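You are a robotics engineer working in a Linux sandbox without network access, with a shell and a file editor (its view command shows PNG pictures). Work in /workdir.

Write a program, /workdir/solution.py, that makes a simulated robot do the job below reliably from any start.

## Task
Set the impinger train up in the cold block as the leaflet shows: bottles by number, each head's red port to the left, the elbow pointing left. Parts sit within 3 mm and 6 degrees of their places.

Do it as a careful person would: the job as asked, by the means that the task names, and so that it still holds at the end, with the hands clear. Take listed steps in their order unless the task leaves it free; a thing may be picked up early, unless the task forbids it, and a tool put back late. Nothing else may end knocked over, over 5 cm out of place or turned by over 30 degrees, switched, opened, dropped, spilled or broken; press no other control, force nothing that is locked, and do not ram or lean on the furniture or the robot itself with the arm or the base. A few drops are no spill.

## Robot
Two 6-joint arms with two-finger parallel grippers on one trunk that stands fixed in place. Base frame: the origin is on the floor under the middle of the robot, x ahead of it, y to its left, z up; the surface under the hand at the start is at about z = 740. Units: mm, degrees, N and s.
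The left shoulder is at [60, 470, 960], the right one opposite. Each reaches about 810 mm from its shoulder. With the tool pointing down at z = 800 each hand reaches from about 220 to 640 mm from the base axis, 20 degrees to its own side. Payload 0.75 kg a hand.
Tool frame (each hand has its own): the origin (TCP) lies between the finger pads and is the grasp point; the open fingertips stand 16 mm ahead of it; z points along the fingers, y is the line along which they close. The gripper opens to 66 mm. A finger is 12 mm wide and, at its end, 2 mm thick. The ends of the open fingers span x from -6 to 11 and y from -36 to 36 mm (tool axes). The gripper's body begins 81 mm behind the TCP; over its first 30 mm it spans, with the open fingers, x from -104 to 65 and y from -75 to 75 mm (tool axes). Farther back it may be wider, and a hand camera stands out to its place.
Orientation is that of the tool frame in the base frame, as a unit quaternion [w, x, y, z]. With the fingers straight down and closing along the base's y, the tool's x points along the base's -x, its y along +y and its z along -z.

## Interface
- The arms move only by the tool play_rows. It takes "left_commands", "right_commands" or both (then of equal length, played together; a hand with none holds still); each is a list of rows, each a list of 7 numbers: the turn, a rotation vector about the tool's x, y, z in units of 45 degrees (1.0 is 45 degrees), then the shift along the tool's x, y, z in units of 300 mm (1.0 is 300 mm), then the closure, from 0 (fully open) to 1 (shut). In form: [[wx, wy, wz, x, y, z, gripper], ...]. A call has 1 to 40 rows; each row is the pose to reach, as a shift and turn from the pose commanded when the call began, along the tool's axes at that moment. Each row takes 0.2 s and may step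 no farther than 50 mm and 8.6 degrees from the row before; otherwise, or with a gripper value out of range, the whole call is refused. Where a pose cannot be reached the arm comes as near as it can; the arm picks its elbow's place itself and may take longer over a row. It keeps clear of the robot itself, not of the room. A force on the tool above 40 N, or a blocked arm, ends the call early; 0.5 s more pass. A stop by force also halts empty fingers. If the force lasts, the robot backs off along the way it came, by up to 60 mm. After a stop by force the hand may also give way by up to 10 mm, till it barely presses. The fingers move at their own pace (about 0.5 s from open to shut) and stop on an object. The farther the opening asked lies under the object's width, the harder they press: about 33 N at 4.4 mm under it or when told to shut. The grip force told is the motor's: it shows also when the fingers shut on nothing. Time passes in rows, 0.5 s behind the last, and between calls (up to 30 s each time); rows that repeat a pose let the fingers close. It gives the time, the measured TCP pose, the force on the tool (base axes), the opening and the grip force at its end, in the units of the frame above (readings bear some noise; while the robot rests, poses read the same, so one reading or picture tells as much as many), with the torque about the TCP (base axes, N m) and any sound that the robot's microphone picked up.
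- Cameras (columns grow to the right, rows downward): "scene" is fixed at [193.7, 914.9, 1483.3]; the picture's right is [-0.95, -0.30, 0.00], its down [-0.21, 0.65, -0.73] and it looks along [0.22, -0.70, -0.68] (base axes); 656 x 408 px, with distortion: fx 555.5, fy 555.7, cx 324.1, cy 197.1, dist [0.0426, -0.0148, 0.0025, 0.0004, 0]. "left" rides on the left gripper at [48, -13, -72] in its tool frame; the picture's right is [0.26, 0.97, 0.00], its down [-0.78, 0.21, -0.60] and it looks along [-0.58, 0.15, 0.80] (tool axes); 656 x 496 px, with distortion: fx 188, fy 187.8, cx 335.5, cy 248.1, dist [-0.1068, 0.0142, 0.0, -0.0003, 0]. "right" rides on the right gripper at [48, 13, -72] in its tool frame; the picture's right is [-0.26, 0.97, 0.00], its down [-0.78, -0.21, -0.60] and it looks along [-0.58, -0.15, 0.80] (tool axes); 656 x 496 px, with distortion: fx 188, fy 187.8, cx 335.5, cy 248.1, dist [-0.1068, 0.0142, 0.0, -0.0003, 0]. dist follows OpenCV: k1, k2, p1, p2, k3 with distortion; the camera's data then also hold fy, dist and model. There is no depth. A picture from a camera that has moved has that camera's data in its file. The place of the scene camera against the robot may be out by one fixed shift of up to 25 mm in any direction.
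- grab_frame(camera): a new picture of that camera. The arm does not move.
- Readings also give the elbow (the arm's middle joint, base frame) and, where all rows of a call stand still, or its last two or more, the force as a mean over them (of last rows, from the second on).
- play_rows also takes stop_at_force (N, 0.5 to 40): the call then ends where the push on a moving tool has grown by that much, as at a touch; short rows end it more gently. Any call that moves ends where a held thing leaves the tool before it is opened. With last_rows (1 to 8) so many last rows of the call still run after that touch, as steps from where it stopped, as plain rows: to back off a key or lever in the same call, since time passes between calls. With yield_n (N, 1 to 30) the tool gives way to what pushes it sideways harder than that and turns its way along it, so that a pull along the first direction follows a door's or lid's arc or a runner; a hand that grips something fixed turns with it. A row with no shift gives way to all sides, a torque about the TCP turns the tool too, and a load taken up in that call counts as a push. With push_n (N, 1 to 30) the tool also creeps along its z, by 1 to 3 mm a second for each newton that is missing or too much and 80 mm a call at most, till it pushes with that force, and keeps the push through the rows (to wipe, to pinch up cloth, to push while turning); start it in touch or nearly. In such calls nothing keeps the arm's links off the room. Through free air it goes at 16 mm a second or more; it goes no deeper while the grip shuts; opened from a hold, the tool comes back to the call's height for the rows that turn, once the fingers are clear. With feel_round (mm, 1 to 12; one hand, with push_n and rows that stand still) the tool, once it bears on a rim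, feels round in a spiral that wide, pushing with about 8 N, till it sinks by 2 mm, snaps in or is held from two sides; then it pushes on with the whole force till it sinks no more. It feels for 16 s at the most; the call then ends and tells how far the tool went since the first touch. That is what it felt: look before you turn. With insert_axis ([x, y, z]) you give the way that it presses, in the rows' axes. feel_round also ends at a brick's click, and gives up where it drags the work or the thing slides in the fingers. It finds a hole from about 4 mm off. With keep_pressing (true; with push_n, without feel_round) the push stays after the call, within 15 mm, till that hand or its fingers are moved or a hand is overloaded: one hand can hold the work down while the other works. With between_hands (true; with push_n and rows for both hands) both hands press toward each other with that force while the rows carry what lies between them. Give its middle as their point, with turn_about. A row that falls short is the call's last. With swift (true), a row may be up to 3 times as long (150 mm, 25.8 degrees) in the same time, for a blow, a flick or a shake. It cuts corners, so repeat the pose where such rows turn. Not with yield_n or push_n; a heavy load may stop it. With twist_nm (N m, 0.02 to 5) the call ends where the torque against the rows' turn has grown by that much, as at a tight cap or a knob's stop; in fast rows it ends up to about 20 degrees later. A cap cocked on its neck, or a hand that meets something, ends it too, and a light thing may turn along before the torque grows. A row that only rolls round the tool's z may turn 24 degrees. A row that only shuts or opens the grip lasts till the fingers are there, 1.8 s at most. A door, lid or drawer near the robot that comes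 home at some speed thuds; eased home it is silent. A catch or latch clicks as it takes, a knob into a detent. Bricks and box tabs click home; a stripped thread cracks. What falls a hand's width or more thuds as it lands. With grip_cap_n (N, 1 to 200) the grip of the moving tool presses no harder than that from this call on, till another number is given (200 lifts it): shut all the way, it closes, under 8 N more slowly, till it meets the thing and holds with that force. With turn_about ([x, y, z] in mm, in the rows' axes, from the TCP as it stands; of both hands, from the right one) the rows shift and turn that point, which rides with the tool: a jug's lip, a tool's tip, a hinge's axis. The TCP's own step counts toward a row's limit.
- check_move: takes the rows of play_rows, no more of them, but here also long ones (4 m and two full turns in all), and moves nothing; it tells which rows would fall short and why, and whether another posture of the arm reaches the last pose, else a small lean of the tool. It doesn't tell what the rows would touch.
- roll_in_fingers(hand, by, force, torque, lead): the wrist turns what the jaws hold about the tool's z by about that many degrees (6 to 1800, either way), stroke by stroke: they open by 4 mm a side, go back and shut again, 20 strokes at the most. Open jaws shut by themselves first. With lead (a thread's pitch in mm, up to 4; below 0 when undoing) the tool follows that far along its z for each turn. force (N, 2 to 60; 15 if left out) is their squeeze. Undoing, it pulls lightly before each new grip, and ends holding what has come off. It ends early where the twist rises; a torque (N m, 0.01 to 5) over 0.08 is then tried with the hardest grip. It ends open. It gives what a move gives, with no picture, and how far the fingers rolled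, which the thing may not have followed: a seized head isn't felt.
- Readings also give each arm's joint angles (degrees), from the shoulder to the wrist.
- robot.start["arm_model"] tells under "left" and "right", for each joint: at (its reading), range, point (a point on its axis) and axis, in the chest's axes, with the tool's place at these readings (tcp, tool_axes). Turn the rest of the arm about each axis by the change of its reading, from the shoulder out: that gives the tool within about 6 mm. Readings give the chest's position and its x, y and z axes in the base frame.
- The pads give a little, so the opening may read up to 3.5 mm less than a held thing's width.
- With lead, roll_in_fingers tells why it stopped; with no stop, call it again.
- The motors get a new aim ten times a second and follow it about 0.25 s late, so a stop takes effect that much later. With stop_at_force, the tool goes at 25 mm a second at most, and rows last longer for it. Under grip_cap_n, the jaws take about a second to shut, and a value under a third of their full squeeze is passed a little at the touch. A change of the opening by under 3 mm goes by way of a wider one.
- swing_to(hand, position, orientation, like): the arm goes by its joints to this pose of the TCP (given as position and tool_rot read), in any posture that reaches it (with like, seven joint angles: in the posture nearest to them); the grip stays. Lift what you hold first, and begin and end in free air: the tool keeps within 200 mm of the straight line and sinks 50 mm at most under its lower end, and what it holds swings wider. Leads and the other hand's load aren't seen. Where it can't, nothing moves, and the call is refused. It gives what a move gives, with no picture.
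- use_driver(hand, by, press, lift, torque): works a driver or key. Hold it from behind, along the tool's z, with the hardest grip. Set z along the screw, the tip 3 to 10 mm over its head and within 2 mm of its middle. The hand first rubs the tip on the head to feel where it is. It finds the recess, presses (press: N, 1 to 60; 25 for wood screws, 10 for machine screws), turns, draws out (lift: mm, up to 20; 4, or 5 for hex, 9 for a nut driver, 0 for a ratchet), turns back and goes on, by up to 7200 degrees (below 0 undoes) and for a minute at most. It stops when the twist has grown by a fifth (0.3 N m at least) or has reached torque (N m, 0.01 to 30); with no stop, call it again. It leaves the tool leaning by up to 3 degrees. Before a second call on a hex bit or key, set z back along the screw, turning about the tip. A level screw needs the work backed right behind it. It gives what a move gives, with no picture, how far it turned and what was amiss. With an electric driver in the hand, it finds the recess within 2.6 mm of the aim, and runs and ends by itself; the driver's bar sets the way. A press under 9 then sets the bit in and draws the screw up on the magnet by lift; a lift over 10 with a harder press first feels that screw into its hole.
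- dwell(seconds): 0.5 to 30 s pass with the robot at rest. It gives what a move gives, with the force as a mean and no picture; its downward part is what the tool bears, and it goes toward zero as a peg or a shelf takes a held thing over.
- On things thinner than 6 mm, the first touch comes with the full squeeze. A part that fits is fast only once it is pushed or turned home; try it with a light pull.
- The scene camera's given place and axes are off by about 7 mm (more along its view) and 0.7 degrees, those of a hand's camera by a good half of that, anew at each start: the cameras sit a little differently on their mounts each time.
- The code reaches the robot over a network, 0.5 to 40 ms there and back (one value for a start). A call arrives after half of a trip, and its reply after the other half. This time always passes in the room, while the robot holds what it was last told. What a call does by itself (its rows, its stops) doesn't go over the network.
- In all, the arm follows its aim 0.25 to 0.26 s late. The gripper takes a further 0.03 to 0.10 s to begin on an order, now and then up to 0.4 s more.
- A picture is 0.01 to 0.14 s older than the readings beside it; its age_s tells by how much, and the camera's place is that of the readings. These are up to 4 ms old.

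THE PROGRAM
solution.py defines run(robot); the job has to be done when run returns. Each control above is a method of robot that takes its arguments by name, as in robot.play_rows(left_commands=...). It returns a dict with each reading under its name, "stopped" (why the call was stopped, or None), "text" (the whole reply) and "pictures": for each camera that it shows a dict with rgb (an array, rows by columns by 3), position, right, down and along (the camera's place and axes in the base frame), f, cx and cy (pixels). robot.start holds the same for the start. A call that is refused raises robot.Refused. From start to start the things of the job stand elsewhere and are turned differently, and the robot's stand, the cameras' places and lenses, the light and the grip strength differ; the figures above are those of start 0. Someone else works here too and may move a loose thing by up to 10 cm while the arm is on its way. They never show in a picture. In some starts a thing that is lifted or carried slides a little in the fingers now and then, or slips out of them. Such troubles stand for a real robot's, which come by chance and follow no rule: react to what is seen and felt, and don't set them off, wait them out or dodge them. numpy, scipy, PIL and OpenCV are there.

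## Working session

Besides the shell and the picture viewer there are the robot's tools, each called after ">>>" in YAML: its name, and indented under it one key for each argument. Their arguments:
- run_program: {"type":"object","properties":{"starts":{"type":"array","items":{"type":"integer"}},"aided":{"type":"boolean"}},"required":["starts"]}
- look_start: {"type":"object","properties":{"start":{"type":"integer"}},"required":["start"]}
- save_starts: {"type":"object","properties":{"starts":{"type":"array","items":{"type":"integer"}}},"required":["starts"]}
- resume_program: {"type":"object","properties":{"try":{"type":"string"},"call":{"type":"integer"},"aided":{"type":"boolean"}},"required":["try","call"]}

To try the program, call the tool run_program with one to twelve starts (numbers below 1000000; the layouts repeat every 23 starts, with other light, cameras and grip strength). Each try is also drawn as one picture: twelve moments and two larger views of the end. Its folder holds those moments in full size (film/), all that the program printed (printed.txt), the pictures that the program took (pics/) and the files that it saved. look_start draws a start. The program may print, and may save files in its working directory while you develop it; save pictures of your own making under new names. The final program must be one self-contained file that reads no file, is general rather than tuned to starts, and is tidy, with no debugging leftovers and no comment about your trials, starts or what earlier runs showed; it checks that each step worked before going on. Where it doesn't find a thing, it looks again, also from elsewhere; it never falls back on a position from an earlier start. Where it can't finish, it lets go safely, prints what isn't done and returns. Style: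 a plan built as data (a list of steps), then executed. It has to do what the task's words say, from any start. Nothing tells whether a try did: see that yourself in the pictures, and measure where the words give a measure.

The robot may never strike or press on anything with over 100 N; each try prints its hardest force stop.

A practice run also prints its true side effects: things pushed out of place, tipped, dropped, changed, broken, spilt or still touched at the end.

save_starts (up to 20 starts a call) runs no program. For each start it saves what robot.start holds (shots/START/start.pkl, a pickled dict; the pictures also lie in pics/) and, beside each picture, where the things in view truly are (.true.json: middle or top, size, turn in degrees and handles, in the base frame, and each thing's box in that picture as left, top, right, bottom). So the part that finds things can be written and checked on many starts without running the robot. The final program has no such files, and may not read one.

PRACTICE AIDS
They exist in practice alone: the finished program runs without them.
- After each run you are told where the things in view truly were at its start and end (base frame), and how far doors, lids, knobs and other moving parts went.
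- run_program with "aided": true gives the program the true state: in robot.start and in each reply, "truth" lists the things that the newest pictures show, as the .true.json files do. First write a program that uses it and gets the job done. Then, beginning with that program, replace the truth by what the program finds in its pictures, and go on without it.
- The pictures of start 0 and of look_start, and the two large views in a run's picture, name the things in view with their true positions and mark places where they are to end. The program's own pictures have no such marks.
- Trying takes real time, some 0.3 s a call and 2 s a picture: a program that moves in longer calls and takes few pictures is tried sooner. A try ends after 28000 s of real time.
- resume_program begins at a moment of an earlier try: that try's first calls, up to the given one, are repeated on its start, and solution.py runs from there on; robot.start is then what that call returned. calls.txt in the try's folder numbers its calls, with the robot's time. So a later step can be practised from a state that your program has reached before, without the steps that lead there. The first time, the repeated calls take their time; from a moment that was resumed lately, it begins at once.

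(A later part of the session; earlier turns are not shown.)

```bash
cd /workdir && cat src/s93_job.py
```

```text
# ---------------------------------------------------------------- finding and checking things

class Scout:
    """Takes the arms about, and keeps track of where things are."""

    def __init__(self, robot, plan):
        self.plan, self.belief = plan, Belief()
        self.arms = Arms(robot, self.belief)
        self.eyes, self.planner = Eyes(self.arms, self.belief), Planner(self.arms, self.belief)
        self.block, self.held, self.lost_at = None, None, []
        self.confirmed = set()     # things that were checked from close by during this step

    def go(self, hand, goal, alone=True):
        """Takes an arm to a posture; unless they are to meet, the other arm makes way first."""
        if joint_room(goal) < -1:
            raise Trouble(f"the {hand} arm can't reach there")
        if alone:
            self.park(OTHER[hand])
        self.arms.travel(hand, self.planner.path(hand, goal))

    def park(self, hand):
        parked = own_side(hand, *PARKED)
        if norm(self.belief.tool(hand)[:3, 3] - parked[:3, 3]) > 60:
            self.go(hand, self.belief.posture(hand, parked), alone=False)

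    def free_hands(self):
        return [hand for hand in HANDS if not self.held or hand != self.held.hand]

    def seated(self):
        return [step.thing for step in self.plan if step.thing]

    def loose(self, kinds=PARTS):
        """The parts that still lie or stand about."""
        return [t for t in self.belief.things if t.kind in kinds and not t.holder and t not in self.seated()]

    def middle(self, thing):
        return moved(self.belief.place(thing), thing.kind.shape.middle)

    def survey(self):
        """Finds the block and whatever else shows from above."""
        for sideways in (0, 50, -50):
            views, higher = [], 70 * bool(self.seated())
            for hand in self.free_hands():
                for x, y, z, *turns in SURVEY:
                    with contextlib.suppress(Trouble):
                        self.go(hand, self.belief.posture(hand, own_side(hand, x, y + sideways, z + higher, *turns)))
                        views.append(self.eyes.shoot(hand))
                self.park(hand)
            if not self.block or self.block.doubts >= DOUBTS:
                self.find_block(views)
            if self.block in self.belief.things:
                self.eyes.review(views, self.loose() + self.eyes.of_kind(RACK) + self.eyes.of_kind(BOARD))
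                self.eyes.find_all(views)
                if self.eyes.of_kind(RACK):
                    return
        if self.block not in self.belief.things:
            raise Trouble("the cold block is nowhere to be seen")

    def find_block(self, views):
        """Finds the block; if it has been moved, what sits in it has gone along."""
        old = self.block
        if old in self.belief.things:
            self.belief.remove(old)
        self.block = self.eyes.find_block(views) or old
        for thing in self.seated() if self.block is not old else ():
            thing.pose, thing.doubts = self.block.pose @ inverse(old.pose) @ thing.pose, 0
            self.belief.loosen(thing, variances(3, 2))

    def visits(self, point, count, holder=None):
        """Takes the free hands' cameras to places from which they see a point closely, and yields the hand at each.

        If a hand holds what is to be seen, it stays where it is.
        """
        for hand, goal in self.planner.viewpoints(point, count, self.free_hands(), holder):
            try:
                self.go(hand, goal, not holder)
            except Trouble as trouble:
                print(f"left out a view: {trouble}")
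            else:
                yield hand

    def search(self, kinds, most=30):
        """Looks closely for things of these kinds: where they were lost, by the rack, then all over the table."""
        spots = self.lost_at + [seed for merit, kind, seed in sorted(self.eyes.suspects, key=lambda s: -s[0])
                                if merit > 0.5 and kind in kinds][:3]
        spots += [moved(rack.pose, np.array([x, y, 20.0])) for rack in self.eyes.of_kind(RACK)
                  for x in (120, -100, 10) for y in (70 * np.sign(rack.pose[1, 1]),)]
        grid = [np.array([x, y, TABLE + 20]) for x in (340, 500, 660) for y in range(-480, 600, 160)]
        spots += sorted(grid, key=lambda p: norm(p - spots[0]) if spots else 0)
        for count, spot in enumerate(spots[:most]):
            if count == len(self.lost_at) > 0 and any(map(self.eyes.lacking, kinds)):
                self.survey()
            if not any(map(self.eyes.lacking, kinds)):
                break
            views = [self.eyes.shoot(hand) for hand in self.visits(spot, 3)]
            if views:
                self.eyes.review(views, self.loose())
                self.eyes.find_all(views, PARTS)
        self.lost_at = []

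    def lose(self, thing):
        self.lost_at.insert(0, np.r_[self.middle(thing)[:2], TABLE + 25])
        self.eyes.vacated.append((thing.kind, self.middle(thing)))
        self.belief.remove(thing)
        for step in self.plan:
            if step.thing is thing:
                step.thing, step.done = None, False

    def confirm(self, thing, enough=1):
        """Looks at a thing from close by till enough views show it. False if they show it to be gone."""
        verdicts = []
        for hand in self.visits(self.middle(thing), enough + 2, thing.holder):
            verdicts.append(self.eyes.look(hand, [thing])[thing])
            if verdicts.count(True) >= enough:
                break
        self.confirmed.add(thing)
        there = True in verdicts or False not in verdicts
        thing.doubts = 0 if there else thing.doubts
        return there

    def covered(self):
        """The parts on which others sit."""
        return [below.thing for step in self.plan if step.thing for below, _ in step.anchors if below]

    def settle_doubts(self):
        """Checks the things that pictures failed to show, and seeks anew those that are gone."""
        for thing in [self.block, *self.loose(), *self.seated()]:
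            if thing.doubts >= DOUBTS and thing not in (*self.covered(), *self.confirmed) and not self.confirm(thing):
                print(f"the {thing.kind.name} is gone from where it was")
                if thing is self.block:
                    return self.survey()
                self.lose(thing)
        if self.lost_at:
            self.search(PARTS, 4)


# ---------------------------------------------------------------- handling things

class Handler(Scout):
    """Picks things up, passes them on and puts them down."""

    def __init__(self, robot, plan):
        super().__init__(robot, plan)
        self.way_back = {hand: [] for hand in HANDS}       # tool poses by which a hand gets into free air

    def withdraw(self, hand):
        while self.way_back[hand]:
            self.arms.line(hand, self.way_back[hand][0], step=12)
            del self.way_back[hand][0]

    def back_off(self, hand):
        self.way_back[hand] = [self.belief.tool(hand) @ shift(z=-STAND_OFF)]
        self.withdraw(hand)

    def gripping(self, leg):
        return -6 < self.arms.width[leg.hand] - leg.grasp.hold.width < 3

    def doubt(self, thing, problem):
        """Breaks off for a closer look at a thing, unless it has just had one."""
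        if thing not in self.confirmed:
            thing.doubts = DOUBTS
            raise Trouble(f"the {thing.kind.name} {problem}")

    def take(self, leg, alone=True):
        """Comes at a thing along the fingers, looking twice on the way, and grips it."""
        hand, thing, grasp = leg.hand, leg.thing, leg.grasp
        planned, seen = self.belief.place(thing), False

        def tool(back):
            return self.belief.place(thing) @ leg.reach @ shift(z=-back)

        self.go(hand, self.belief.posture(hand, tool(STAND_OFF)), alone)
        self.arms.open_to(hand, grasp.opening)
        self.way_back[hand] = [tool(STAND_OFF)]
        for back in (25, 0):
            verdict = self.eyes.look(hand, [thing])[thing]
            seen = seen or verdict
            if verdict is False or not (seen or back or thing.holder):
                self.doubt(thing, "is not to be seen where it was")
            distance, angle = difference(thing.kind, self.belief.place(thing), planned, thing.kind.shape.middle)
            if distance > 10 or angle > 12:
                raise Trouble(f"the {thing.kind.name} has moved")
            self.arms.line(hand, tool(back))
            self.arms.trim(hand, tool(back), np.zeros(3), (1.3, 2), 2.0, 4)
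        self.arms.shut(hand, grasp.hold.width)
        if not self.gripping(leg):
            self.planner.failures.append((hand, tool(0)))
            self.arms.open_to(hand, grasp.opening)
            self.belief.loosen(thing, about(thing.pose, thing.kind.shape.middle, 4, 8))
            self.confirmed.discard(thing)
            self.doubt(thing, "has escaped the fingers")

    def hold(self, leg):
        """Notes that a thing now goes with a hand, whose fingers have squared and centred it."""
        thing, point = leg.thing, np.array(leg.grasp.hold.point, float)
        self.belief.hand_to(thing, leg.hand)
        skew = squaring([leg.grasp.hold], thing.pose[None, 1, :3])[0]
        thing.pose = thing.pose @ shift(*point) @ pose_of(np.r_[0, 0, 0, -skew]) @ shift(*-point)
        thing.pose = shift(y=-moved(thing.pose, point)[1]) @ thing.pose
        self.belief.loosen(thing, about(thing.pose, point, 1 + norm(skew) / 10, 3 + norm(skew) / 3))
        self.held, self.way_back[leg.hand], thing.doubts = leg, [], 0
        self.confirmed.discard(thing)

    def check_hold(self, watched=()):
        """Looks at the held thing, and at what else is watched, and notes how it sits in the fingers."""
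        leg = self.held
        verdicts = self.eyes.look(leg.hand, watched)
        if not self.gripping(leg):
            raise Trouble(f"the {leg.thing.kind.name} has slipped")
        if verdicts[leg.thing] is False:
            self.doubt(leg.thing, "doesn't sit in the fingers as it did")
        leg.grasp = Grasp(inverse(leg.thing.pose), leg.grasp.hold)
        return verdicts

    def pick_up(self, leg):
        self.take(leg)
        self.hold(leg)
        for step in self.plan:
            if step.thing is leg.thing:
                step.thing, step.done = None, False
        self.way_back[leg.hand] = list(shifts(leg.way_out) @ self.belief.tool(leg.hand))
        self.withdraw(leg.hand)
        self.check_hold()

    def hand_over(self, leg):
        giver, before = self.held, self.held.grasp.pose
        self.go(giver.hand, self.belief.posture(giver.hand, leg.offer))
        self.check_hold()
        if not alike(giver.grasp.pose, before):
            raise Trouble(f"the {leg.thing.kind.name} has slid in the fingers")
        self.take(leg, alone=False)
        self.hold(leg)
        self.arms.open_to(giver.hand, giver.grasp.opening)
        self.back_off(giver.hand)
        self.check_hold()

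    def let_go(self, opening, mm=1.5, degrees=2.5):
        """Opens the fingers and backs off; the thing may settle by about mm and degrees."""
        hand, thing = self.held.hand, self.held.thing
        self.arms.open_to(hand, opening)
        self.held = None
        self.belief.hand_to(thing, None)
        self.belief.loosen(thing, about(thing.pose, thing.kind.shape.middle, mm, degrees))
        self.confirmed.discard(thing)
        self.back_off(hand)

    def put_down(self):
        """Lays the held thing on a free spot of the table."""
        hand, thing = self.held.hand, self.held.thing
        tool, opening = self.planner.resting_place(self.held)
        self.go(hand, self.belief.posture(hand, shift(z=60) @ tool))
        self.way_back[hand] = [shift(z=60) @ tool]
        self.arms.line(hand, tool)
        self.arms.trim(hand, tool, thing.pose[:3, 3], (5, 2), 2, 3)
        self.let_go(opening, 4, 10)
        if not self.eyes.look(hand, [thing])[thing]:
            thing.doubts = DOUBTS

    def set_in(self, step):
        """Takes the held part down its way in, presses it home and lets go."""
        hand, thing, kind = self.held.hand, self.held.thing, step.kind
        below = [(anchor.thing if anchor else self.block) for anchor, _ in step.anchors]
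        _, (drop, lean), turn, opening = self.planner.placing(
            hand, self.held.grasp, kind, seat_of(step, self.block), self.planner.room())

        def part(x, z):
            return seat_of(step, self.block) @ shift(x, 0, z) @ spin(0, lean) @ spin(2, turn)

        def tool(x, z):
            return part(x, z) @ inverse(thing.pose)

        self.go(hand, self.belief.posture(hand, tool(*kind.way_in[0])))
        for station in kind.way_in:
            before = thing.pose
            if station is not kind.way_in[0]:
                self.arms.line(hand, tool(*station))
                self.arms.trim(hand, tool(*station), thing.pose[:3, 3], (1.5, 3.5), 1.5, 3)
            self.way_back[hand].insert(0, tool(*station))
            verdicts = self.check_hold(below)
            for base in below:
                if verdicts[base] is False:
                    self.doubt(base, "is not to be seen where it was")
            if not alike(inverse(thing.pose), inverse(before)):
                raise Trouble(f"the {kind.name} has slid in the fingers")
        self.planner.failures.append((hand, tool(0, drop)))
        may_feel = below == [self.block] or len(self.planner.failures) > 2
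        try:
            self.sink_in(hand, thing, tool(0, drop), kind.way_in[-1][1] - HOVER - drop, may_feel)
            for force in (0,) if drop else (4, 12):
                self.arms.press(hand, force, thing.pose[:3, 3])
                self.jostled(below)
                self.check_hold(below)
                if self.belief.place(thing)[2, 3] - part(0, drop)[2, 3] < 2:
                    break
        finally:
            self.jostled(below)
        distance, angle = difference(kind, self.belief.place(thing), part(0, drop))
        if distance > 5 or angle > 15:
            raise Trouble(f"the {kind.name} has not gone home")
        step.thing = thing
        self.let_go(opening, 1.5, 2.5 + angle / 2)
        if drop:
            thing.pose = seat_of(step, self.block) @ spin(2, turn)
        return self.eyes.look(hand, [thing])[thing]

    def jostled(self, things):
        """Notes that seated parts may have been shifted and turned a little."""
        for thing in things:
            if thing is not self.block:
                self.belief.loosen(thing, variances((0.3, 0.3, 0.05), (0.2, 0.2, 2)))

    def sink_in(self, hand, thing, home, rim, may_feel):
        """Lines a part up over its place and lets it sink past the rim, which lies that far above home."""
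        focus = thing.pose[:3, 3]

        def height():
            return -self.arms.miss(hand, home, focus)[2]

        drift = self.arms.sinking(hand, focus)[0]
        if self.arms.trim(hand, shift(*(rim * Z - HOVER * drift)) @ home, focus, (0.6, 3.5), 1.2, 10, 0.9) > 2:
            raise Trouble(f"the {thing.kind.name} can't be lined up")
        self.arms.sink(hand, focus, height() - rim + 7)
        if height() > rim - 3 and may_feel:
            self.arms.feel(hand, 10, 4)
        if height() > rim - 3 or norm(self.arms.miss(hand, home, focus)[:2]) > 7:
            raise Trouble(f"the {thing.kind.name} didn't go in")
        self.arms.line(hand, shift(z=-2) @ home, step=5)

    def straighten(self, thing, turn):
        """Turns a part about the vertical where it sits."""
        room = self.planner.room([thing])
        picks = [(cost + 3 * leg.grasp.hold.flaw + 4 * (thing.pose @ leg.reach)[2, 2], leg)
                 for hand in HANDS for leg, cost, _ in self.planner.picks(thing, hand, room)]
        if not picks:
            raise Trouble(f"found no way to turn the {thing.kind.name}")
        leg = min(picks, key=lambda pick: pick[0])[1]
        try:
            self.take(leg)
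            self.arms.roll(leg.hand, turn)
            thing.pose = thing.pose @ spin(2, turn)
        finally:
            self.jostled(self.seated())
            self.arms.open_to(leg.hand, leg.grasp.opening)
        self.withdraw(leg.hand)

    def get_clear(self, hand):
        """Brings a hand into free air; if it is stuck, it lets go and tries other ways."""
        for _ in range(2):
            with contextlib.suppress(Trouble):
                return self.withdraw(hand)
        tool = self.belief.tool(hand)
        self.planner.failures.append((hand, tool))
        with contextlib.suppress(Trouble):
            if self.held and self.held.hand == hand:
                self.held.thing.doubts = DOUBTS
                return self.let_go(self.held.grasp.opening, 4, 10)
            return self.back_off(hand)
        self.way_back[hand] = []
        self.arms.line(hand, shift(z=STAND_OFF) @ tool)

    def recover(self):
        """Gets the hands clear and finds out what has become of the held thing."""
        for hand in HANDS:
            self.get_clear(hand)
        if not self.held:
            return
        leg, thing = self.held, self.held.thing
        self.arms.shut(leg.hand, 0)
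        if self.arms.width[leg.hand] < 2.5:
            self.held = None
            self.lose(thing)
        elif thing.doubts or not self.gripping(leg):
            self.go(leg.hand, self.belief.posture(leg.hand, own_side(leg.hand, *SHOWING)))
            self.belief.loosen(thing, about(thing.pose, np.array(leg.grasp.hold.point), 4, 12))
            if self.confirm(thing, 2):
                point = moved(inverse(thing.pose), np.array([PAD_X, 0, 6.0]))
                changed = Hold(point, Z, self.arms.width[leg.hand] + 1, flaw=9)
                leg.grasp = Grasp(inverse(thing.pose), leg.grasp.hold if self.gripping(leg) else changed)
            else:
                self.put_down()


# ---------------------------------------------------------------- carrying out the plan

class Job(Handler):
    """Carries out the steps of a plan, and looks after each one."""
    ATTEMPTS, ROUNDS = 9, 4
    HARD, WORTH_IT = 5.0, 2.5      # the cost from which a pick is hard, and the gain for which a thing is put aside

    def make_room(self, things, seat):
        """The legs of a way for one of the things; what makes it hard is put aside first."""
        for _ in range(3):
            cost, legs = self.planner.route(things, seat)
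            if cost < self.HARD + (0 if seat is None else 3 * HANDOVER_COST):
                break
            places, gains = [self.middle(t) for t in things] + ([] if seat is None else [seat[:3, 3]]), []
            for other in self.loose() + (self.seated() if np.isinf(cost) else []):
                if other not in (*things, *self.covered()) and norm(self.middle(other) - np.array(places), axis=1).min() < 170:
                    with self.planner.supposing([other]):
                        gain = min(cost, 60) - self.planner.route(things, seat)[0] - 5 * (other.pose[2, 3] > TABLE + 40)
                    price, way = self.planner.route([other], None) if gain > self.WORTH_IT else (np.inf, [])
                    gains.append((gain - price - 10 * (other in self.seated()), way))
            gain, way = max(gains, key=lambda g: g[0], default=(0, []))
            if gain < self.WORTH_IT:
                break
            self.pick_up(way[0])
            self.put_down()
        else:
            legs = self.planner.route(things, seat)[1]
        return legs

    def hemmed_in(self, thing):
        """Whether the parts that are set in before a thing will make it much harder to get at."""
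        if norm(self.middle(thing) - self.middle(self.block)) > 300:
            return False
        before = self.plan[:max(i for i, step in enumerate(self.plan) if step.kind is thing.kind)]
        others = [other for other in self.loose() if other is not thing]
        with self.planner.supposing(others):
            with self.planner.supposing((), [(step.kind.shape, nominal_seat(step, self.block)) for step in before]):
                later = self.planner.route([thing], None)[0]
            return later > self.HARD and later > self.planner.route([thing], None)[0] + self.WORTH_IT

    def clear_the_way(self):
        """Puts aside the parts that the train would hem in."""
        for thing in self.loose():
            if thing in self.belief.things and self.hemmed_in(thing):
                for leg in self.make_room([thing], None):
                    self.pick_up(leg)
                    self.put_down()

    def faults(self, step):
        """Whether a step's part is out of its place, and by how much it is twisted there."""
        gap, turns = inverse(seat_of(step, self.block)) @ step.thing.pose, len(step.kind.turns)
        twist = (np.degrees(np.arctan2(gap[1, 0], gap[0, 0])) + 180 / turns) % (360 / turns) - 180 / turns
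        astray = norm(gap[:3, 3]) > 2.7 or angle_between(gap[:3, 2], Z) > 6 or (turns == 2 and abs(twist) > 5)
        return astray and step.thing not in self.covered(), twist * (turns == 1 and abs(twist) > 4.2)

    def accept(self, step, seen):
        """Checks a part that is in its place, from close by if it seems amiss, and notes the step as done."""
        thing, step.done = step.thing, False
        if not seen or any(self.faults(step)):
            self.belief.loosen(thing, variances(1, 2))
            if not self.confirm(thing, 3) and thing not in self.covered():
                self.lose(thing)
                raise Trouble(f"the {step.kind.name} is not in its place")
            if any(self.faults(step)):
                raise Trouble(f"the {step.kind.name} doesn't sit right")
        step.done, self.confirmed, self.planner.failures = True, set(), []

    def do(self, step):
        """Brings a part to its place, planning anew each time that it has changed hands."""
        if self.held and self.held.thing.kind is not step.kind:
            self.put_down()
        self.settle_doubts()
        if step.thing and not self.faults(step)[0]:
            if self.faults(step)[1]:
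                self.straighten(step.thing, -self.faults(step)[1])
            return self.accept(step, False)
        if not self.held:
            if not step.thing and not self.loose([step.kind]):
                self.search([step.kind])
            things = [step.thing] if step.thing else self.loose([step.kind])
            if not things:
                raise Trouble(f"no {step.kind.name} is to be seen")
            for thing in () if step.thing else things:
                if difference(step.kind, thing.pose, seat_of(step, self.block))[0] < 8:
                    step.thing = thing
                    return self.accept(step, False)
            legs = self.make_room(things, seat_of(step, self.block))
            if not legs:
                for thing in things:
                    if not self.confirm(thing, 2):
                        self.lose(thing)
                raise Trouble(f"found no way to bring the {step.kind.name} to its place")
            self.pick_up(legs[0])
        for _ in range(5):
            legs = self.planner.route([self.held.thing], seat_of(step, self.block), self.held)[1]
            if len(legs) == 1:
                return self.accept(step, self.set_in(step))
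            if not legs:
                break
            self.hand_over(legs[1])
        self.put_down()
        raise Trouble(f"found no good grasp on the {step.kind.name}")

    def persist(self, title, action):
        """Does something, and tries it anew after each trouble."""
        for count in range(self.ATTEMPTS):
            try:
                if count:
                    self.recover()
                return action()
            except Trouble as trouble:
                print(f"{title}: {trouble}")
        raise Trouble(f"gave up on this: {title}")

    def prepare(self):
        if self.held:
            self.put_down()
        if not self.block:
            for hand in sorted(HANDS, key=lambda h: -SIDE[h] * self.belief.tool(h)[1, 3]):
                self.arms.swing(hand, posture(hand, own_side(hand, *PARKED)))
            self.survey()
            self.search(PARTS, 6)
        self.settle_doubts()
        self.clear_the_way()

    def inspect(self):
        """Looks the whole train over from close by; a part that is amiss counts as not done."""
        self.jostled(self.seated())
        seen = set()
        for x in (-80, 80):
            for hand in self.visits(moved(self.block.pose, np.array([x, WELLS[0][1], 125])), 2):
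                seen |= {thing for thing, verdict in self.eyes.look(hand).items() if verdict}
        self.settle_doubts()
        for step in reversed(self.plan):
            try:
                if step.thing:
                    self.accept(step, step.thing in seen or step.thing in self.covered())
            except Trouble as trouble:
                print(f"{step.title}: {trouble}")

    def undone(self):
        return [step for step in self.plan if not step.done]

    def run(self):
        self.persist("get ready", self.prepare)
        for _ in range(self.ROUNDS):
            for _ in range(2 * len(self.plan)):
                for step in self.undone()[:1]:
                    self.persist(step.title, functools.partial(self.do, step))
            self.persist("look the train over", self.inspect)
            if not self.undone():
                break

    def leave(self):
        """Lays down whatever is still held, and takes both hands out of the way."""
        for _ in range(3):
            with contextlib.suppress(Trouble):
                self.recover()
                if self.held:
                    self.put_down()
                break
        for hand in HANDS:
            with contextlib.suppress(Trouble):
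                self.park(hand)


def run(robot):
    job = Job(robot, build_plan())
    try:
        job.run()
    except Trouble as trouble:
        print(trouble)
    finally:
        job.leave()
        print("\n".join(f"not done: {step.title}" for step in job.undone()) or "the train is set up")
```

>>> run_program:
  starts: [1,9,2,5,10,11,12,13]
  aided: true

```text
start 1: the program ran to its end; ended at 2429 s after 1187 calls; force stops 0; side effects: none; picture: runs/020_start1/film.png
truly, at the start (base frame, mm): cold block middle [505.0, 165.0, 763.0], turned -90.0 degrees; red impinger bottle middle [361.0, 436.0, 790.0], turned -89.0 degrees; yellow impinger bottle middle [545.0, 384.0, 790.0], turned -73.0 degrees; green impinger bottle middle [472.0, 361.0, 790.0], turned -62.0 degrees; purple impinger bottle middle [443.0, 491.0, 790.0], turned -81.0 degrees; impinger head middle [341.0, -5.0, 756.0], turned 122.0 degrees; impinger head middle [436.0, -60.0, 804.0], turned -90.0 degrees; impinger head middle [510.0, -60.0, 804.0], turned -90.0 degrees; impinger head middle [618.0, 0.0, 758.0], turned 120.0 degrees; bridge tube middle [583.0, -305.0, 765.0], turned -123.0 degrees; bridge tube middle [348.0, 175.0, 765.0], turned 70.0 degrees; bridge tube middle [407.0, -309.0, 765.0], turned 152.0 degrees; inlet elbow middle [437.0, -251.0, 759.0], turned -105.0 degrees; drying tube middle [687.0, -225.0, 780.0], turned 64.0 degrees; ice pack middle [575.0, 486.0, 777.0], turned 52.0 degrees; ice pack middle [638.0, 136.0, 777.0], turned 136.0 degrees
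truly, at the end (base frame, mm): cold block middle [505.0, 165.0, 763.0], turned -90.0 degrees; red impinger bottle middle [483.0, 270.0, 800.0], turned -129.0 degrees; yellow impinger bottle middle [483.0, 201.0, 800.0], turned 137.0 degrees; green impinger bottle middle [483.0, 130.0, 800.0], turned 72.0 degrees; purple impinger bottle middle [483.0, 60.0, 800.0], turned -46.0 degrees; impinger head middle [483.0, 130.0, 822.0], turned -86.0 degrees; impinger head middle [483.0, 271.0, 822.0], turned -77.0 degrees; impinger head middle [483.0, 201.0, 822.0], turned -77.0 degrees; impinger head middle [484.0, 60.0, 822.0], turned -72.0 degrees; bridge tube middle [482.0, 95.0, 889.0], turned -95.0 degrees; bridge tube middle [483.0, 236.0, 889.0], turned 83.0 degrees; bridge tube middle [484.0, 166.0, 889.0], turned 85.0 degrees; inlet elbow middle [481.0, 292.0, 883.0], turned -90.0 degrees; drying tube middle [487.0, 49.0, 904.0], turned 91.0 degrees; ice pack middle [539.0, 235.0, 787.0], turned -90.0 degrees; ice pack middle [539.0, 96.0, 787.0], turned 90.0 degrees
the head is gone from where it was
head onto bottle 3: the head has moved
bridge from head 3 to head 4: the bridge didn't go in
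head onto bottle 4: the head doesn't sit right
head onto bottle 3: the head doesn't sit right
head onto bottle 3: the head doesn't sit right
head onto bottle 3: the head doesn't sit right
head onto bottle 4: the head doesn't sit right
drying tube onto head 4: the drying tube doesn't sit right
bridge from head 3 to head 4: the bridge doesn't sit right
head onto bottle 4: the head doesn't sit right
head onto bottle 3: the head doesn't sit right
head onto bottle 2: the head doesn't sit right
head onto bottle 1: the head doesn't sit right
bridge from head 3 to head 4: the bridge doesn't sit right
elbow onto head 1: the elbow doesn't sit right
head onto bottle 4: the head doesn't sit right
head onto bottle 3: the head doesn't sit right
head onto bottle 2: the head doesn't sit right
head onto bottle 1: the head doesn't sit right
head onto bottle 4: the head doesn't sit right
drying tube onto head 4: the drying tube doesn't sit right
bridge from head 3 to head 4: the bridge doesn't sit right
head onto bottle 1: the head doesn't sit right
['head onto bottle 1', 'bridge from head 3 to head 4', 'drying tube onto head 4']
t 2429.4 cpu 238

start 9: the program ran to its end; ended at 963 s after 554 calls; force stops 0; side effects: none; picture: runs/020_start9/film.png
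truly, at the start (base frame, mm): cold block middle [566.0, -54.0, 763.0], turned -82.0 degrees; red impinger bottle middle [420.0, 275.0, 790.0], turned -28.0 degrees; yellow impinger bottle middle [433.0, 100.0, 790.0], turned 22.0 degrees; green impinger bottle middle [395.0, 185.0, 790.0], turned -162.0 degrees; purple impinger bottle middle [561.0, 354.0, 790.0], turned 32.0 degrees; impinger head middle [383.0, -147.0, 756.0], turned -5.0 degrees; impinger head middle [473.0, -270.0, 804.0], turned -91.0 degrees; impinger head middle [547.0, -272.0, 804.0], turned -91.0 degrees; impinger head middle [621.0, -274.0, 804.0], turned -91.0 degrees; bridge tube middle [519.0, -469.0, 765.0], turned -97.0 degrees; bridge tube middle [567.0, -377.0, 773.0], turned -158.0 degrees; bridge tube middle [742.0, -460.0, 765.0], turned -29.0 degrees; inlet elbow middle [331.0, -335.0, 746.0], turned -23.0 degrees; drying tube middle [693.0, -204.0, 780.0], turned -171.0 degrees; ice pack middle [395.0, 9.0, 777.0], turned 54.0 degrees; ice pack middle [570.0, 230.0, 777.0], turned -60.0 degrees
truly, at the end (base frame, mm): cold block middle [566.0, -54.0, 763.0], turned -82.0 degrees; red impinger bottle middle [529.0, 47.0, 800.0], turned 18.0 degrees; yellow impinger bottle middle [539.0, -23.0, 800.0], turned 15.0 degrees; green impinger bottle middle [550.0, -92.0, 800.0], turned -142.0 degrees; purple impinger bottle middle [560.0, -161.0, 800.0], turned -72.0 degrees; impinger head middle [560.0, -161.0, 822.0], turned -83.0 degrees; impinger head middle [550.0, -91.0, 822.0], turned -81.0 degrees; impinger head middle [539.0, -22.0, 822.0], turned -84.0 degrees; impinger head middle [529.0, 47.0, 822.0], turned -82.0 degrees; bridge tube middle [535.0, 12.0, 889.0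], turned -81.0 degrees; bridge tube middle [544.0, -57.0, 889.0], turned 99.0 degrees; bridge tube middle [555.0, -126.0, 889.0], turned -82.0 degrees; inlet elbow middle [526.0, 68.0, 883.0], turned -81.0 degrees; drying tube middle [738.0, -195.0, 751.0], turned -67.0 degrees; ice pack middle [611.0, -119.0, 787.0], turned 98.0 degrees; ice pack middle [590.0, 21.0, 787.0], turned -82.0 degrees
bridge from head 3 to head 4: the bridge didn't go in
drying tube onto head 4: the drying tube has escaped the fingers
the drying tube is gone from where it was
drying tube onto head 4: found no way to bring the drying tube to its place
drying tube onto head 4: found no way to bring the drying tube to its place
drying tube onto head 4: found no way to bring the drying tube to its place
drying tube onto head 4: found no way to bring the drying tube to its place
drying tube onto head 4: found no way to bring the drying tube to its place
END gave up on this: drying tube onto head 4
['drying tube onto head 4']
t 962.6 cpu 99

start 2: the program ran to its end; ended at 1143 s after 609 calls; force stops 0; side effects: none; picture: runs/020_start2/film.png
truly, at the start (base frame, mm): cold block middle [455.0, 115.0, 763.0], turned -90.0 degrees; red impinger bottle middle [277.0, 315.0, 790.0], turned 21.0 degrees; yellow impinger bottle middle [476.0, 331.0, 790.0], turned -41.0 degrees; green impinger bottle middle [314.0, 145.0, 790.0], turned -156.0 degrees; purple impinger bottle middle [405.0, 449.0, 790.0], turned -24.0 degrees; impinger head middle [323.0, 17.0, 756.0], turned -37.0 degrees; impinger head middle [408.0, -107.0, 804.0], turned -86.0 degrees; impinger head middle [482.0, -101.0, 804.0], turned -86.0 degrees; impinger head middle [569.0, -4.0,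 756.0], turned 69.0 degrees; bridge tube middle [396.0, -223.0, 773.0], turned -147.0 degrees; bridge tube middle [574.0, -221.0, 773.0], turned -93.0 degrees; bridge tube middle [540.0, -346.0, 765.0], turned -113.0 degrees; inlet elbow middle [330.0, -143.0, 750.0], turned -126.0 degrees; drying tube middle [627.0, -177.0, 780.0], turned -39.0 degrees; ice pack middle [591.0, 413.0, 777.0], turned 39.0 degrees; ice pack middle [560.0, 282.0, 777.0], turned 107.0 degrees
truly, at the end (base frame, mm): cold block middle [455.0, 115.0, 763.0], turned -90.0 degrees; red impinger bottle middle [433.0, 220.0, 800.0], turned -73.0 degrees; yellow impinger bottle middle [433.0, 150.0, 800.0], turned 101.0 degrees; green impinger bottle middle [433.0, 80.0, 800.0], turned -99.0 degrees; purple impinger bottle middle [433.0, 10.0, 800.0], turned -98.0 degrees; impinger head middle [433.0, 10.0, 822.0], turned -90.0 degrees; impinger head middle [434.0, 220.0, 822.0], turned -90.0 degrees; impinger head middle [433.0, 150.0, 822.0], turned -90.0 degrees; impinger head middle [433.0, 80.0, 822.0], turned -88.0 degrees; bridge tube middle [433.0, 45.0, 889.0], turned 90.0 degrees; bridge tube middle [433.0, 115.0, 889.0], turned -91.0 degrees; bridge tube middle [433.0, 184.0, 889.0], turned -91.0 degrees; inlet elbow middle [434.0, 242.0, 883.0], turned -90.0 degrees; drying tube middle [434.0, -2.0, 904.0], turned -3.0 degrees; ice pack middle [489.0, 184.0, 787.0], turned 90.0 degrees; ice pack middle [489.0, 45.0, 787.0], turned -90.0 degrees
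head onto bottle 3: the head doesn't sit in the fingers as it did
head onto bottle 4: the head is not to be seen where it was
head onto bottle 4: the head has moved
head onto bottle 4: the head has moved
head onto bottle 4: the left arm can't go straight there
DONE
t 1143.0 cpu 129

start 5: the program ran to its end; ended at 424 s after 188 calls; force stops 0; side effects: none; picture: runs/020_start5/film.png
truly, at the start (base frame, mm): cold block middle [495.0, 120.0, 763.0], turned -33.0 degrees; red impinger bottle middle [351.0, 469.0, 790.0], turned -179.0 degrees; yellow impinger bottle middle [484.0, 347.0, 790.0], turned -31.0 degrees; green impinger bottle middle [345.0, 307.0, 790.0], turned -52.0 degrees; purple impinger bottle middle [575.0, 347.0, 790.0], turned -61.0 degrees; impinger head middle [288.0, -118.0, 756.0], turned 6.0 degrees; impinger head middle [418.0, -63.0, 758.0], turned -158.0 degrees; impinger head middle [561.0, -80.0, 761.0], turned -60.0 degrees; impinger head middle [609.0, -63.0, 758.0], turned 130.0 degrees; bridge tube middle [718.0, -282.0, 765.0], turned -68.0 degrees; bridge tube middle [532.0, -292.0, 765.0], turned 1.0 degrees; bridge tube middle [376.0, -230.0, 773.0], turned 58.0 degrees; inlet elbow middle [294.0, -315.0, 759.0], turned -53.0 degrees; drying tube middle [628.0, -350.0, 780.0], turned 125.0 degrees; ice pack middle [597.0, 485.0, 777.0], turned -173.0 degrees; ice pack middle [642.0, 342.0, 777.0], turned -87.0 degrees
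truly, at the end (base frame, mm): cold block middle [495.0, 120.0, 763.0], turned -33.0 degrees; red impinger bottle middle [351.0, 469.0, 790.0], turned -179.0 degrees; yellow impinger bottle middle [484.0, 347.0, 790.0], turned -31.0 degrees; green impinger bottle middle [345.0, 307.0, 790.0], turned -52.0 degrees; purple impinger bottle middle [575.0, 347.0, 790.0], turned -61.0 degrees; impinger head middle [288.0, -118.0, 756.0], turned 6.0 degrees; impinger head middle [418.0, -63.0, 758.0], turned -158.0 degrees; impinger head middle [459.0, 571.0, 782.0], turned -62.0 degrees; impinger head middle [609.0, -63.0, 758.0], turned 130.0 degrees; bridge tube middle [718.0, -282.0, 765.0], turned -68.0 degrees; bridge tube middle [532.0, -292.0, 765.0], turned 1.0 degrees; bridge tube middle [376.0, -230.0, 773.0], turned 58.0 degrees; inlet elbow middle [294.0, -315.0, 759.0], turned -53.0 degrees; drying tube middle [628.0, -350.0, 780.0], turned 125.0 degrees; ice pack middle [632.0, 494.0, 750.0], turned -143.0 degrees; ice pack middle [454.0, 185.0, 787.0], turned -33.0 degrees
get ready: the head is not to be seen where it was
get ready: the head has escaped the fingers
get ready: the head has escaped the fingers
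get ready: the head doesn't sit in the fingers as it did
ice pack into slot 1: the left arm stopped: stopped in row 7 (left hand): the held thing left the tool; the commanded pose is now the measured one
ice pack into slot 2: found no way to bring the ice pack to its place
ice pack into slot 2: found no way to bring the ice pack to its place
ice pack into slot 2: found no way to bring the ice pack to its place
ice pack into slot 2: found no way to bring the ice pack to its place
ice pack into slot 2: found no way to bring the ice pack to its place
ice pack into slot 2: found no way to bring the ice pack to its place
END gave up on this: ice pack into slot 2
['ice pack into slot 2', 'bottle 1 into well 1', 'bottle 2 into well 2', 'bottle 3 into well 3', 'bottle 4 into well 4', 'head onto bottle 1', 'head onto bottle 2', 'head onto bottle 3', 'head onto bottle 4', 'bridge from head 1 to head 2', 'bridge from head 2 to head 3', 'bridge from head 3 to head 4', 'elbow onto head 1', 'drying tube onto head 4']
t 424.0 cpu 88

start 10: the program ran to its end; ended at 1156 s after 570 calls; force stops 0; side effects: none; picture: runs/020_start10/film.png
truly, at the start (base frame, mm): cold block middle [433.0, 92.0, 763.0], turned -97.0 degrees; red impinger bottle middle [275.0, 381.0, 790.0], turned 140.0 degrees; yellow impinger bottle middle [367.0, 347.0, 790.0], turned -51.0 degrees; green impinger bottle middle [304.0, 202.0, 790.0], turned -174.0 degrees; purple impinger bottle middle [281.0, 464.0, 790.0], turned 84.0 degrees; impinger head middle [363.0, -118.0, 804.0], turned -89.0 degrees; impinger head middle [437.0, -118.0, 804.0], turned -89.0 degrees; impinger head middle [511.0, -117.0, 804.0], turned -89.0 degrees; impinger head middle [626.0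, -52.0, 756.0], turned 70.0 degrees; bridge tube middle [361.0, -372.0, 765.0], turned -32.0 degrees; bridge tube middle [290.0, 27.0, 765.0], turned -132.0 degrees; bridge tube middle [421.0, -219.0, 773.0], turned 178.0 degrees; inlet elbow middle [292.0, -217.0, 767.0], turned -95.0 degrees; drying tube middle [590.0, 37.0, 780.0], turned -119.0 degrees; ice pack middle [607.0, 254.0, 777.0], turned -152.0 degrees; ice pack middle [502.0, 360.0, 777.0], turned -119.0 degrees
truly, at the end (base frame, mm): cold block middle [433.0, 92.0, 763.0], turned -97.0 degrees; red impinger bottle middle [425.0, 199.0, 800.0], turned 40.0 degrees; yellow impinger bottle middle [416.0, 130.0, 800.0], turned -45.0 degrees; green impinger bottle middle [407.0, 60.0, 800.0], turned -167.0 degrees; purple impinger bottle middle [398.0, -10.0, 800.0], turned 115.0 degrees; impinger head middle [425.0, 199.0, 822.0], turned -97.0 degrees; impinger head middle [438.0, -117.0, 804.0], turned -90.0 degrees; impinger head middle [454.0, -569.0, 759.0], turned -79.0 degrees; impinger head middle [626.0, -52.0, 756.0], turned 70.0 degrees; bridge tube middle [361.0, -372.0, 765.0], turned -32.0 degrees; bridge tube middle [290.0, 27.0, 765.0], turned -132.0 degrees; bridge tube middle [421.0, -219.0, 773.0], turned 178.0 degrees; inlet elbow middle [292.0, -217.0, 767.0], turned -95.0 degrees; drying tube middle [590.0, 37.0, 780.0], turned -119.0 degrees; ice pack middle [458.0, 18.0, 787.0], turned 83.0 degrees; ice pack middle [475.0, 157.0, 787.0], turned 83.0 degrees
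the head is gone from where it was
the head is gone from where it was
bottle 1 into well 1: the left arm stopped: stopped in row 6 (left hand): the held thing left the tool; the commanded pose is now the measured one
head onto bottle 2: the head can't be lined up
head onto bottle 2: the head can't be lined up
head onto bottle 2: the head can't be lined up
head onto bottle 2: the head can't be lined up
head onto bottle 2: the head can't be lined up
head onto bottle 2: the head can't be lined up
END gave up on this: head onto bottle 2
['head onto bottle 2', 'head onto bottle 3', 'head onto bottle 4', 'bridge from head 1 to head 2', 'bridge from head 2 to head 3', 'bridge from head 3 to head 4', 'elbow onto head 1', 'drying tube onto head 4']
t 1155.9 cpu 138

start 11: the program ran to its end; ended at 614 s after 346 calls; force stops 0; side effects: none; picture: runs/020_start11/film.png
truly, at the start (base frame, mm): cold block middle [502.0, -39.0, 763.0], turned -86.0 degrees; red impinger bottle middle [395.0, 417.0, 790.0], turned 2.0 degrees; yellow impinger bottle middle [578.0, 180.0, 790.0], turned -114.0 degrees; green impinger bottle middle [376.0, 183.0, 790.0], turned -135.0 degrees; purple impinger bottle middle [473.0, 348.0, 790.0], turned 18.0 degrees; impinger head middle [327.0, -194.0, 756.0], turned -109.0 degrees; impinger head middle [425.0, -255.0, 804.0], turned -90.0 degrees; impinger head middle [499.0, -255.0, 804.0], turned -90.0 degrees; impinger head middle [573.0, -256.0, 804.0], turned -90.0 degrees; bridge tube middle [673.0, -295.0, 765.0], turned -100.0 degrees; bridge tube middle [614.0, -161.0, 765.0], turned -79.0 degrees; bridge tube middle [732.0, -382.0, 765.0], turned -95.0 degrees; inlet elbow middle [348.0, -459.0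, 759.0], turned 75.0 degrees; drying tube middle [571.0, -323.0, 788.0], turned -109.0 degrees; ice pack middle [299.0, -48.0, 777.0], turned 107.0 degrees; ice pack middle [553.0, 347.0, 777.0], turned -109.0 degrees
truly, at the end (base frame, mm): cold block middle [502.0, -39.0, 763.0], turned -86.0 degrees; red impinger bottle middle [473.0, 64.0, 800.0], turned 64.0 degrees; yellow impinger bottle middle [478.0, -6.0, 800.0], turned 163.0 degrees; green impinger bottle middle [483.0, -76.0, 800.0], turned -129.0 degrees; purple impinger bottle middle [488.0, -145.0, 800.0], turned -40.0 degrees; impinger head middle [327.0, -194.0, 756.0], turned -109.0 degrees; impinger head middle [483.0, -76.0, 822.0], turned -86.0 degrees; impinger head middle [473.0, 64.0, 822.0], turned -86.0 degrees; impinger head middle [478.0, -6.0, 822.0], turned -86.0 degrees; bridge tube middle [673.0, -295.0, 765.0], turned -100.0 degrees; bridge tube middle [614.0, -161.0, 765.0], turned -79.0 degrees; bridge tube middle [732.0, -382.0, 765.0], turned -95.0 degrees; inlet elbow middle [348.0, -459.0, 759.0], turned 75.0 degrees; drying tube middle [571.0, -323.0, 788.0], turned -109.0 degrees; ice pack middle [541.0, -106.0, 787.0], turned 94.0 degrees; ice pack middle [531.0, 33.0, 787.0], turned -86.0 degrees
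head onto bottle 4: the right arm stopped: out of reach
head onto bottle 4: the right arm stopped: out of reach
head onto bottle 4: the right arm stopped: out of reach
head onto bottle 4: the right arm stopped: out of reach
head onto bottle 4: the right arm stopped: out of reach
head onto bottle 4: the right arm stopped: out of reach
END gave up on this: head onto bottle 4
['head onto bottle 4', 'bridge from head 1 to head 2', 'bridge from head 2 to head 3', 'bridge from head 3 to head 4', 'elbow onto head 1', 'drying tube onto head 4']
t 613.7 cpu 75

start 12: the program ran to its end; ended at 1418 s after 712 calls; force stops 0; side effects: none; picture: runs/020_start12/film.png
truly, at the start (base frame, mm): cold block middle [479.0, 95.0, 763.0], turned 5.0 degrees; red impinger bottle middle [308.0, 409.0, 790.0], turned -19.0 degrees; yellow impinger bottle middle [432.0, 302.0, 790.0], turned 115.0 degrees; green impinger bottle middle [311.0, 255.0, 790.0], turned -119.0 degrees; purple impinger bottle middle [373.0, 469.0, 790.0], turned 86.0 degrees; impinger head middle [335.0, -116.0, 756.0], turned -19.0 degrees; impinger head middle [473.0, -135.0, 804.0], turned -94.0 degrees; impinger head middle [514.0, -56.0, 756.0], turned -153.0 degrees; impinger head middle [609.0, -66.0, 756.0], turned 43.0 degrees; bridge tube middle [650.0, -243.0, 773.0], turned 2.0 degrees; bridge tube middle [531.0, -225.0, 773.0], turned 146.0 degrees; bridge tube middle [453.0, -332.0, 765.0], turned 23.0 degrees; inlet elbow middle [375.0, -352.0, 759.0], turned -164.0 degrees; drying tube middle [584.0, -380.0, 780.0], turned -42.0 degrees; ice pack middle [553.0, 343.0, 777.0], turned -66.0 degrees; ice pack middle [692.0, 362.0, 777.0], turned 41.0 degrees
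truly, at the end (base frame, mm): cold block middle [479.0, 95.0, 763.0], turned 5.0 degrees; red impinger bottle middle [376.0, 64.0, 800.0], turned 32.0 degrees; yellow impinger bottle middle [446.0, 70.0, 800.0], turned -120.0 degrees; green impinger bottle middle [516.0, 76.0, 800.0], turned 162.0 degrees; purple impinger bottle middle [586.0, 82.0, 800.0], turned -172.0 degrees; impinger head middle [446.0, 70.0, 822.0], turned 4.0 degrees; impinger head middle [376.0, 64.0, 822.0], turned 6.0 degrees; impinger head middle [515.0, 76.0, 822.0], turned 4.0 degrees; impinger head middle [585.0, 82.0, 822.0], turned 9.0 degrees; bridge tube middle [480.0, 73.0, 889.0], turned 5.0 degrees; bridge tube middle [550.0, 78.0, 889.0], turned -176.0 degrees; bridge tube middle [411.0, 67.0, 889.0], turned 5.0 degrees; inlet elbow middle [354.0, 62.0, 883.0], turned 5.0 degrees; drying tube middle [597.0, 84.0, 904.0], turned -65.0 degrees; ice pack middle [405.0, 123.0, 787.0], turned -175.0 degrees; ice pack middle [546.0, 134.0, 787.0], turned 5.0 degrees
the head is gone from where it was
head onto bottle 4: the head has escaped the fingers
head onto bottle 4: the head has moved
head onto bottle 4: the head has escaped the fingers
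head onto bottle 4: the head doesn't sit in the fingers as it did
head onto bottle 4: found no way to bring the head to its place
DONE
t 1417.6 cpu 154

start 13: the program ran to its end; ended at 1148 s after 633 calls; force stops 0; side effects: none; picture: runs/020_start13/film.png
truly, at the start (base frame, mm): cold block middle [539.0, 131.0, 763.0], turned 102.0 degrees; red impinger bottle middle [317.0, 401.0, 790.0], turned -81.0 degrees; yellow impinger bottle middle [339.0, 157.0, 790.0], turned -83.0 degrees; green impinger bottle middle [386.0, 362.0, 790.0], turned -95.0 degrees; purple impinger bottle middle [399.0, 259.0, 790.0], turned -72.0 degrees; impinger head middle [336.0, 29.0, 759.0], turned 158.0 degrees; impinger head middle [439.0, -85.0, 804.0], turned -88.0 degrees; impinger head middle [513.0, -82.0, 804.0], turned -88.0 degrees; impinger head middle [587.0, -79.0, 804.0], turned -88.0 degrees; bridge tube middle [398.0, 67.0, 765.0], turned 92.0 degrees; bridge tube middle [318.0, -351.0, 765.0], turned 57.0 degrees; bridge tube middle [433.0, -249.0, 770.0], turned 106.0 degrees; inlet elbow middle [372.0, -337.0, 759.0], turned -61.0 degrees; drying tube middle [517.0, -176.0, 788.0], turned -5.0 degrees; ice pack middle [474.0, 583.0, 777.0], turned 35.0 degrees; ice pack middle [637.0, 370.0, 777.0], turned 36.0 degrees
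truly, at the end (base frame, mm): cold block middle [539.0, 131.0, 763.0], turned 102.0 degrees; red impinger bottle middle [582.0, 33.0, 800.0], turned -45.0 degrees; yellow impinger bottle middle [568.0, 102.0, 800.0], turned -173.0 degrees; green impinger bottle middle [554.0, 170.0, 800.0], turned 38.0 degrees; purple impinger bottle middle [539.0, 239.0, 800.0], turned -30.0 degrees; impinger head middle [582.0, 33.0, 822.0], turned 105.0 degrees; impinger head middle [554.0, 170.0, 822.0], turned 104.0 degrees; impinger head middle [568.0, 102.0, 822.0], turned 99.0 degrees; impinger head middle [539.0, 238.0, 822.0], turned 102.0 degrees; bridge tube middle [574.0, 68.0, 889.0], turned 102.0 degrees; bridge tube middle [561.0, 137.0, 889.0], turned 101.0 degrees; bridge tube middle [546.0, 204.0, 889.0], turned 102.0 degrees; inlet elbow middle [466.0, -561.0, 747.0], turned -25.0 degrees; drying tube middle [517.0, -176.0, 788.0], turned -5.0 degrees; ice pack middle [492.0, 194.0, 787.0], turned -78.0 degrees; ice pack middle [520.0, 56.0, 787.0], turned -79.0 degrees
head onto bottle 4: the head doesn't sit in the fingers as it did
elbow onto head 1: the elbow has not gone home
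elbow onto head 1: the elbow didn't go in
elbow onto head 1: the elbow has not gone home
elbow onto head 1: the elbow has not gone home
elbow onto head 1: the elbow has not gone home
elbow onto head 1: the elbow has not gone home
END gave up on this: elbow onto head 1
['elbow onto head 1', 'drying tube onto head 4']
t 1148.4 cpu 95
```

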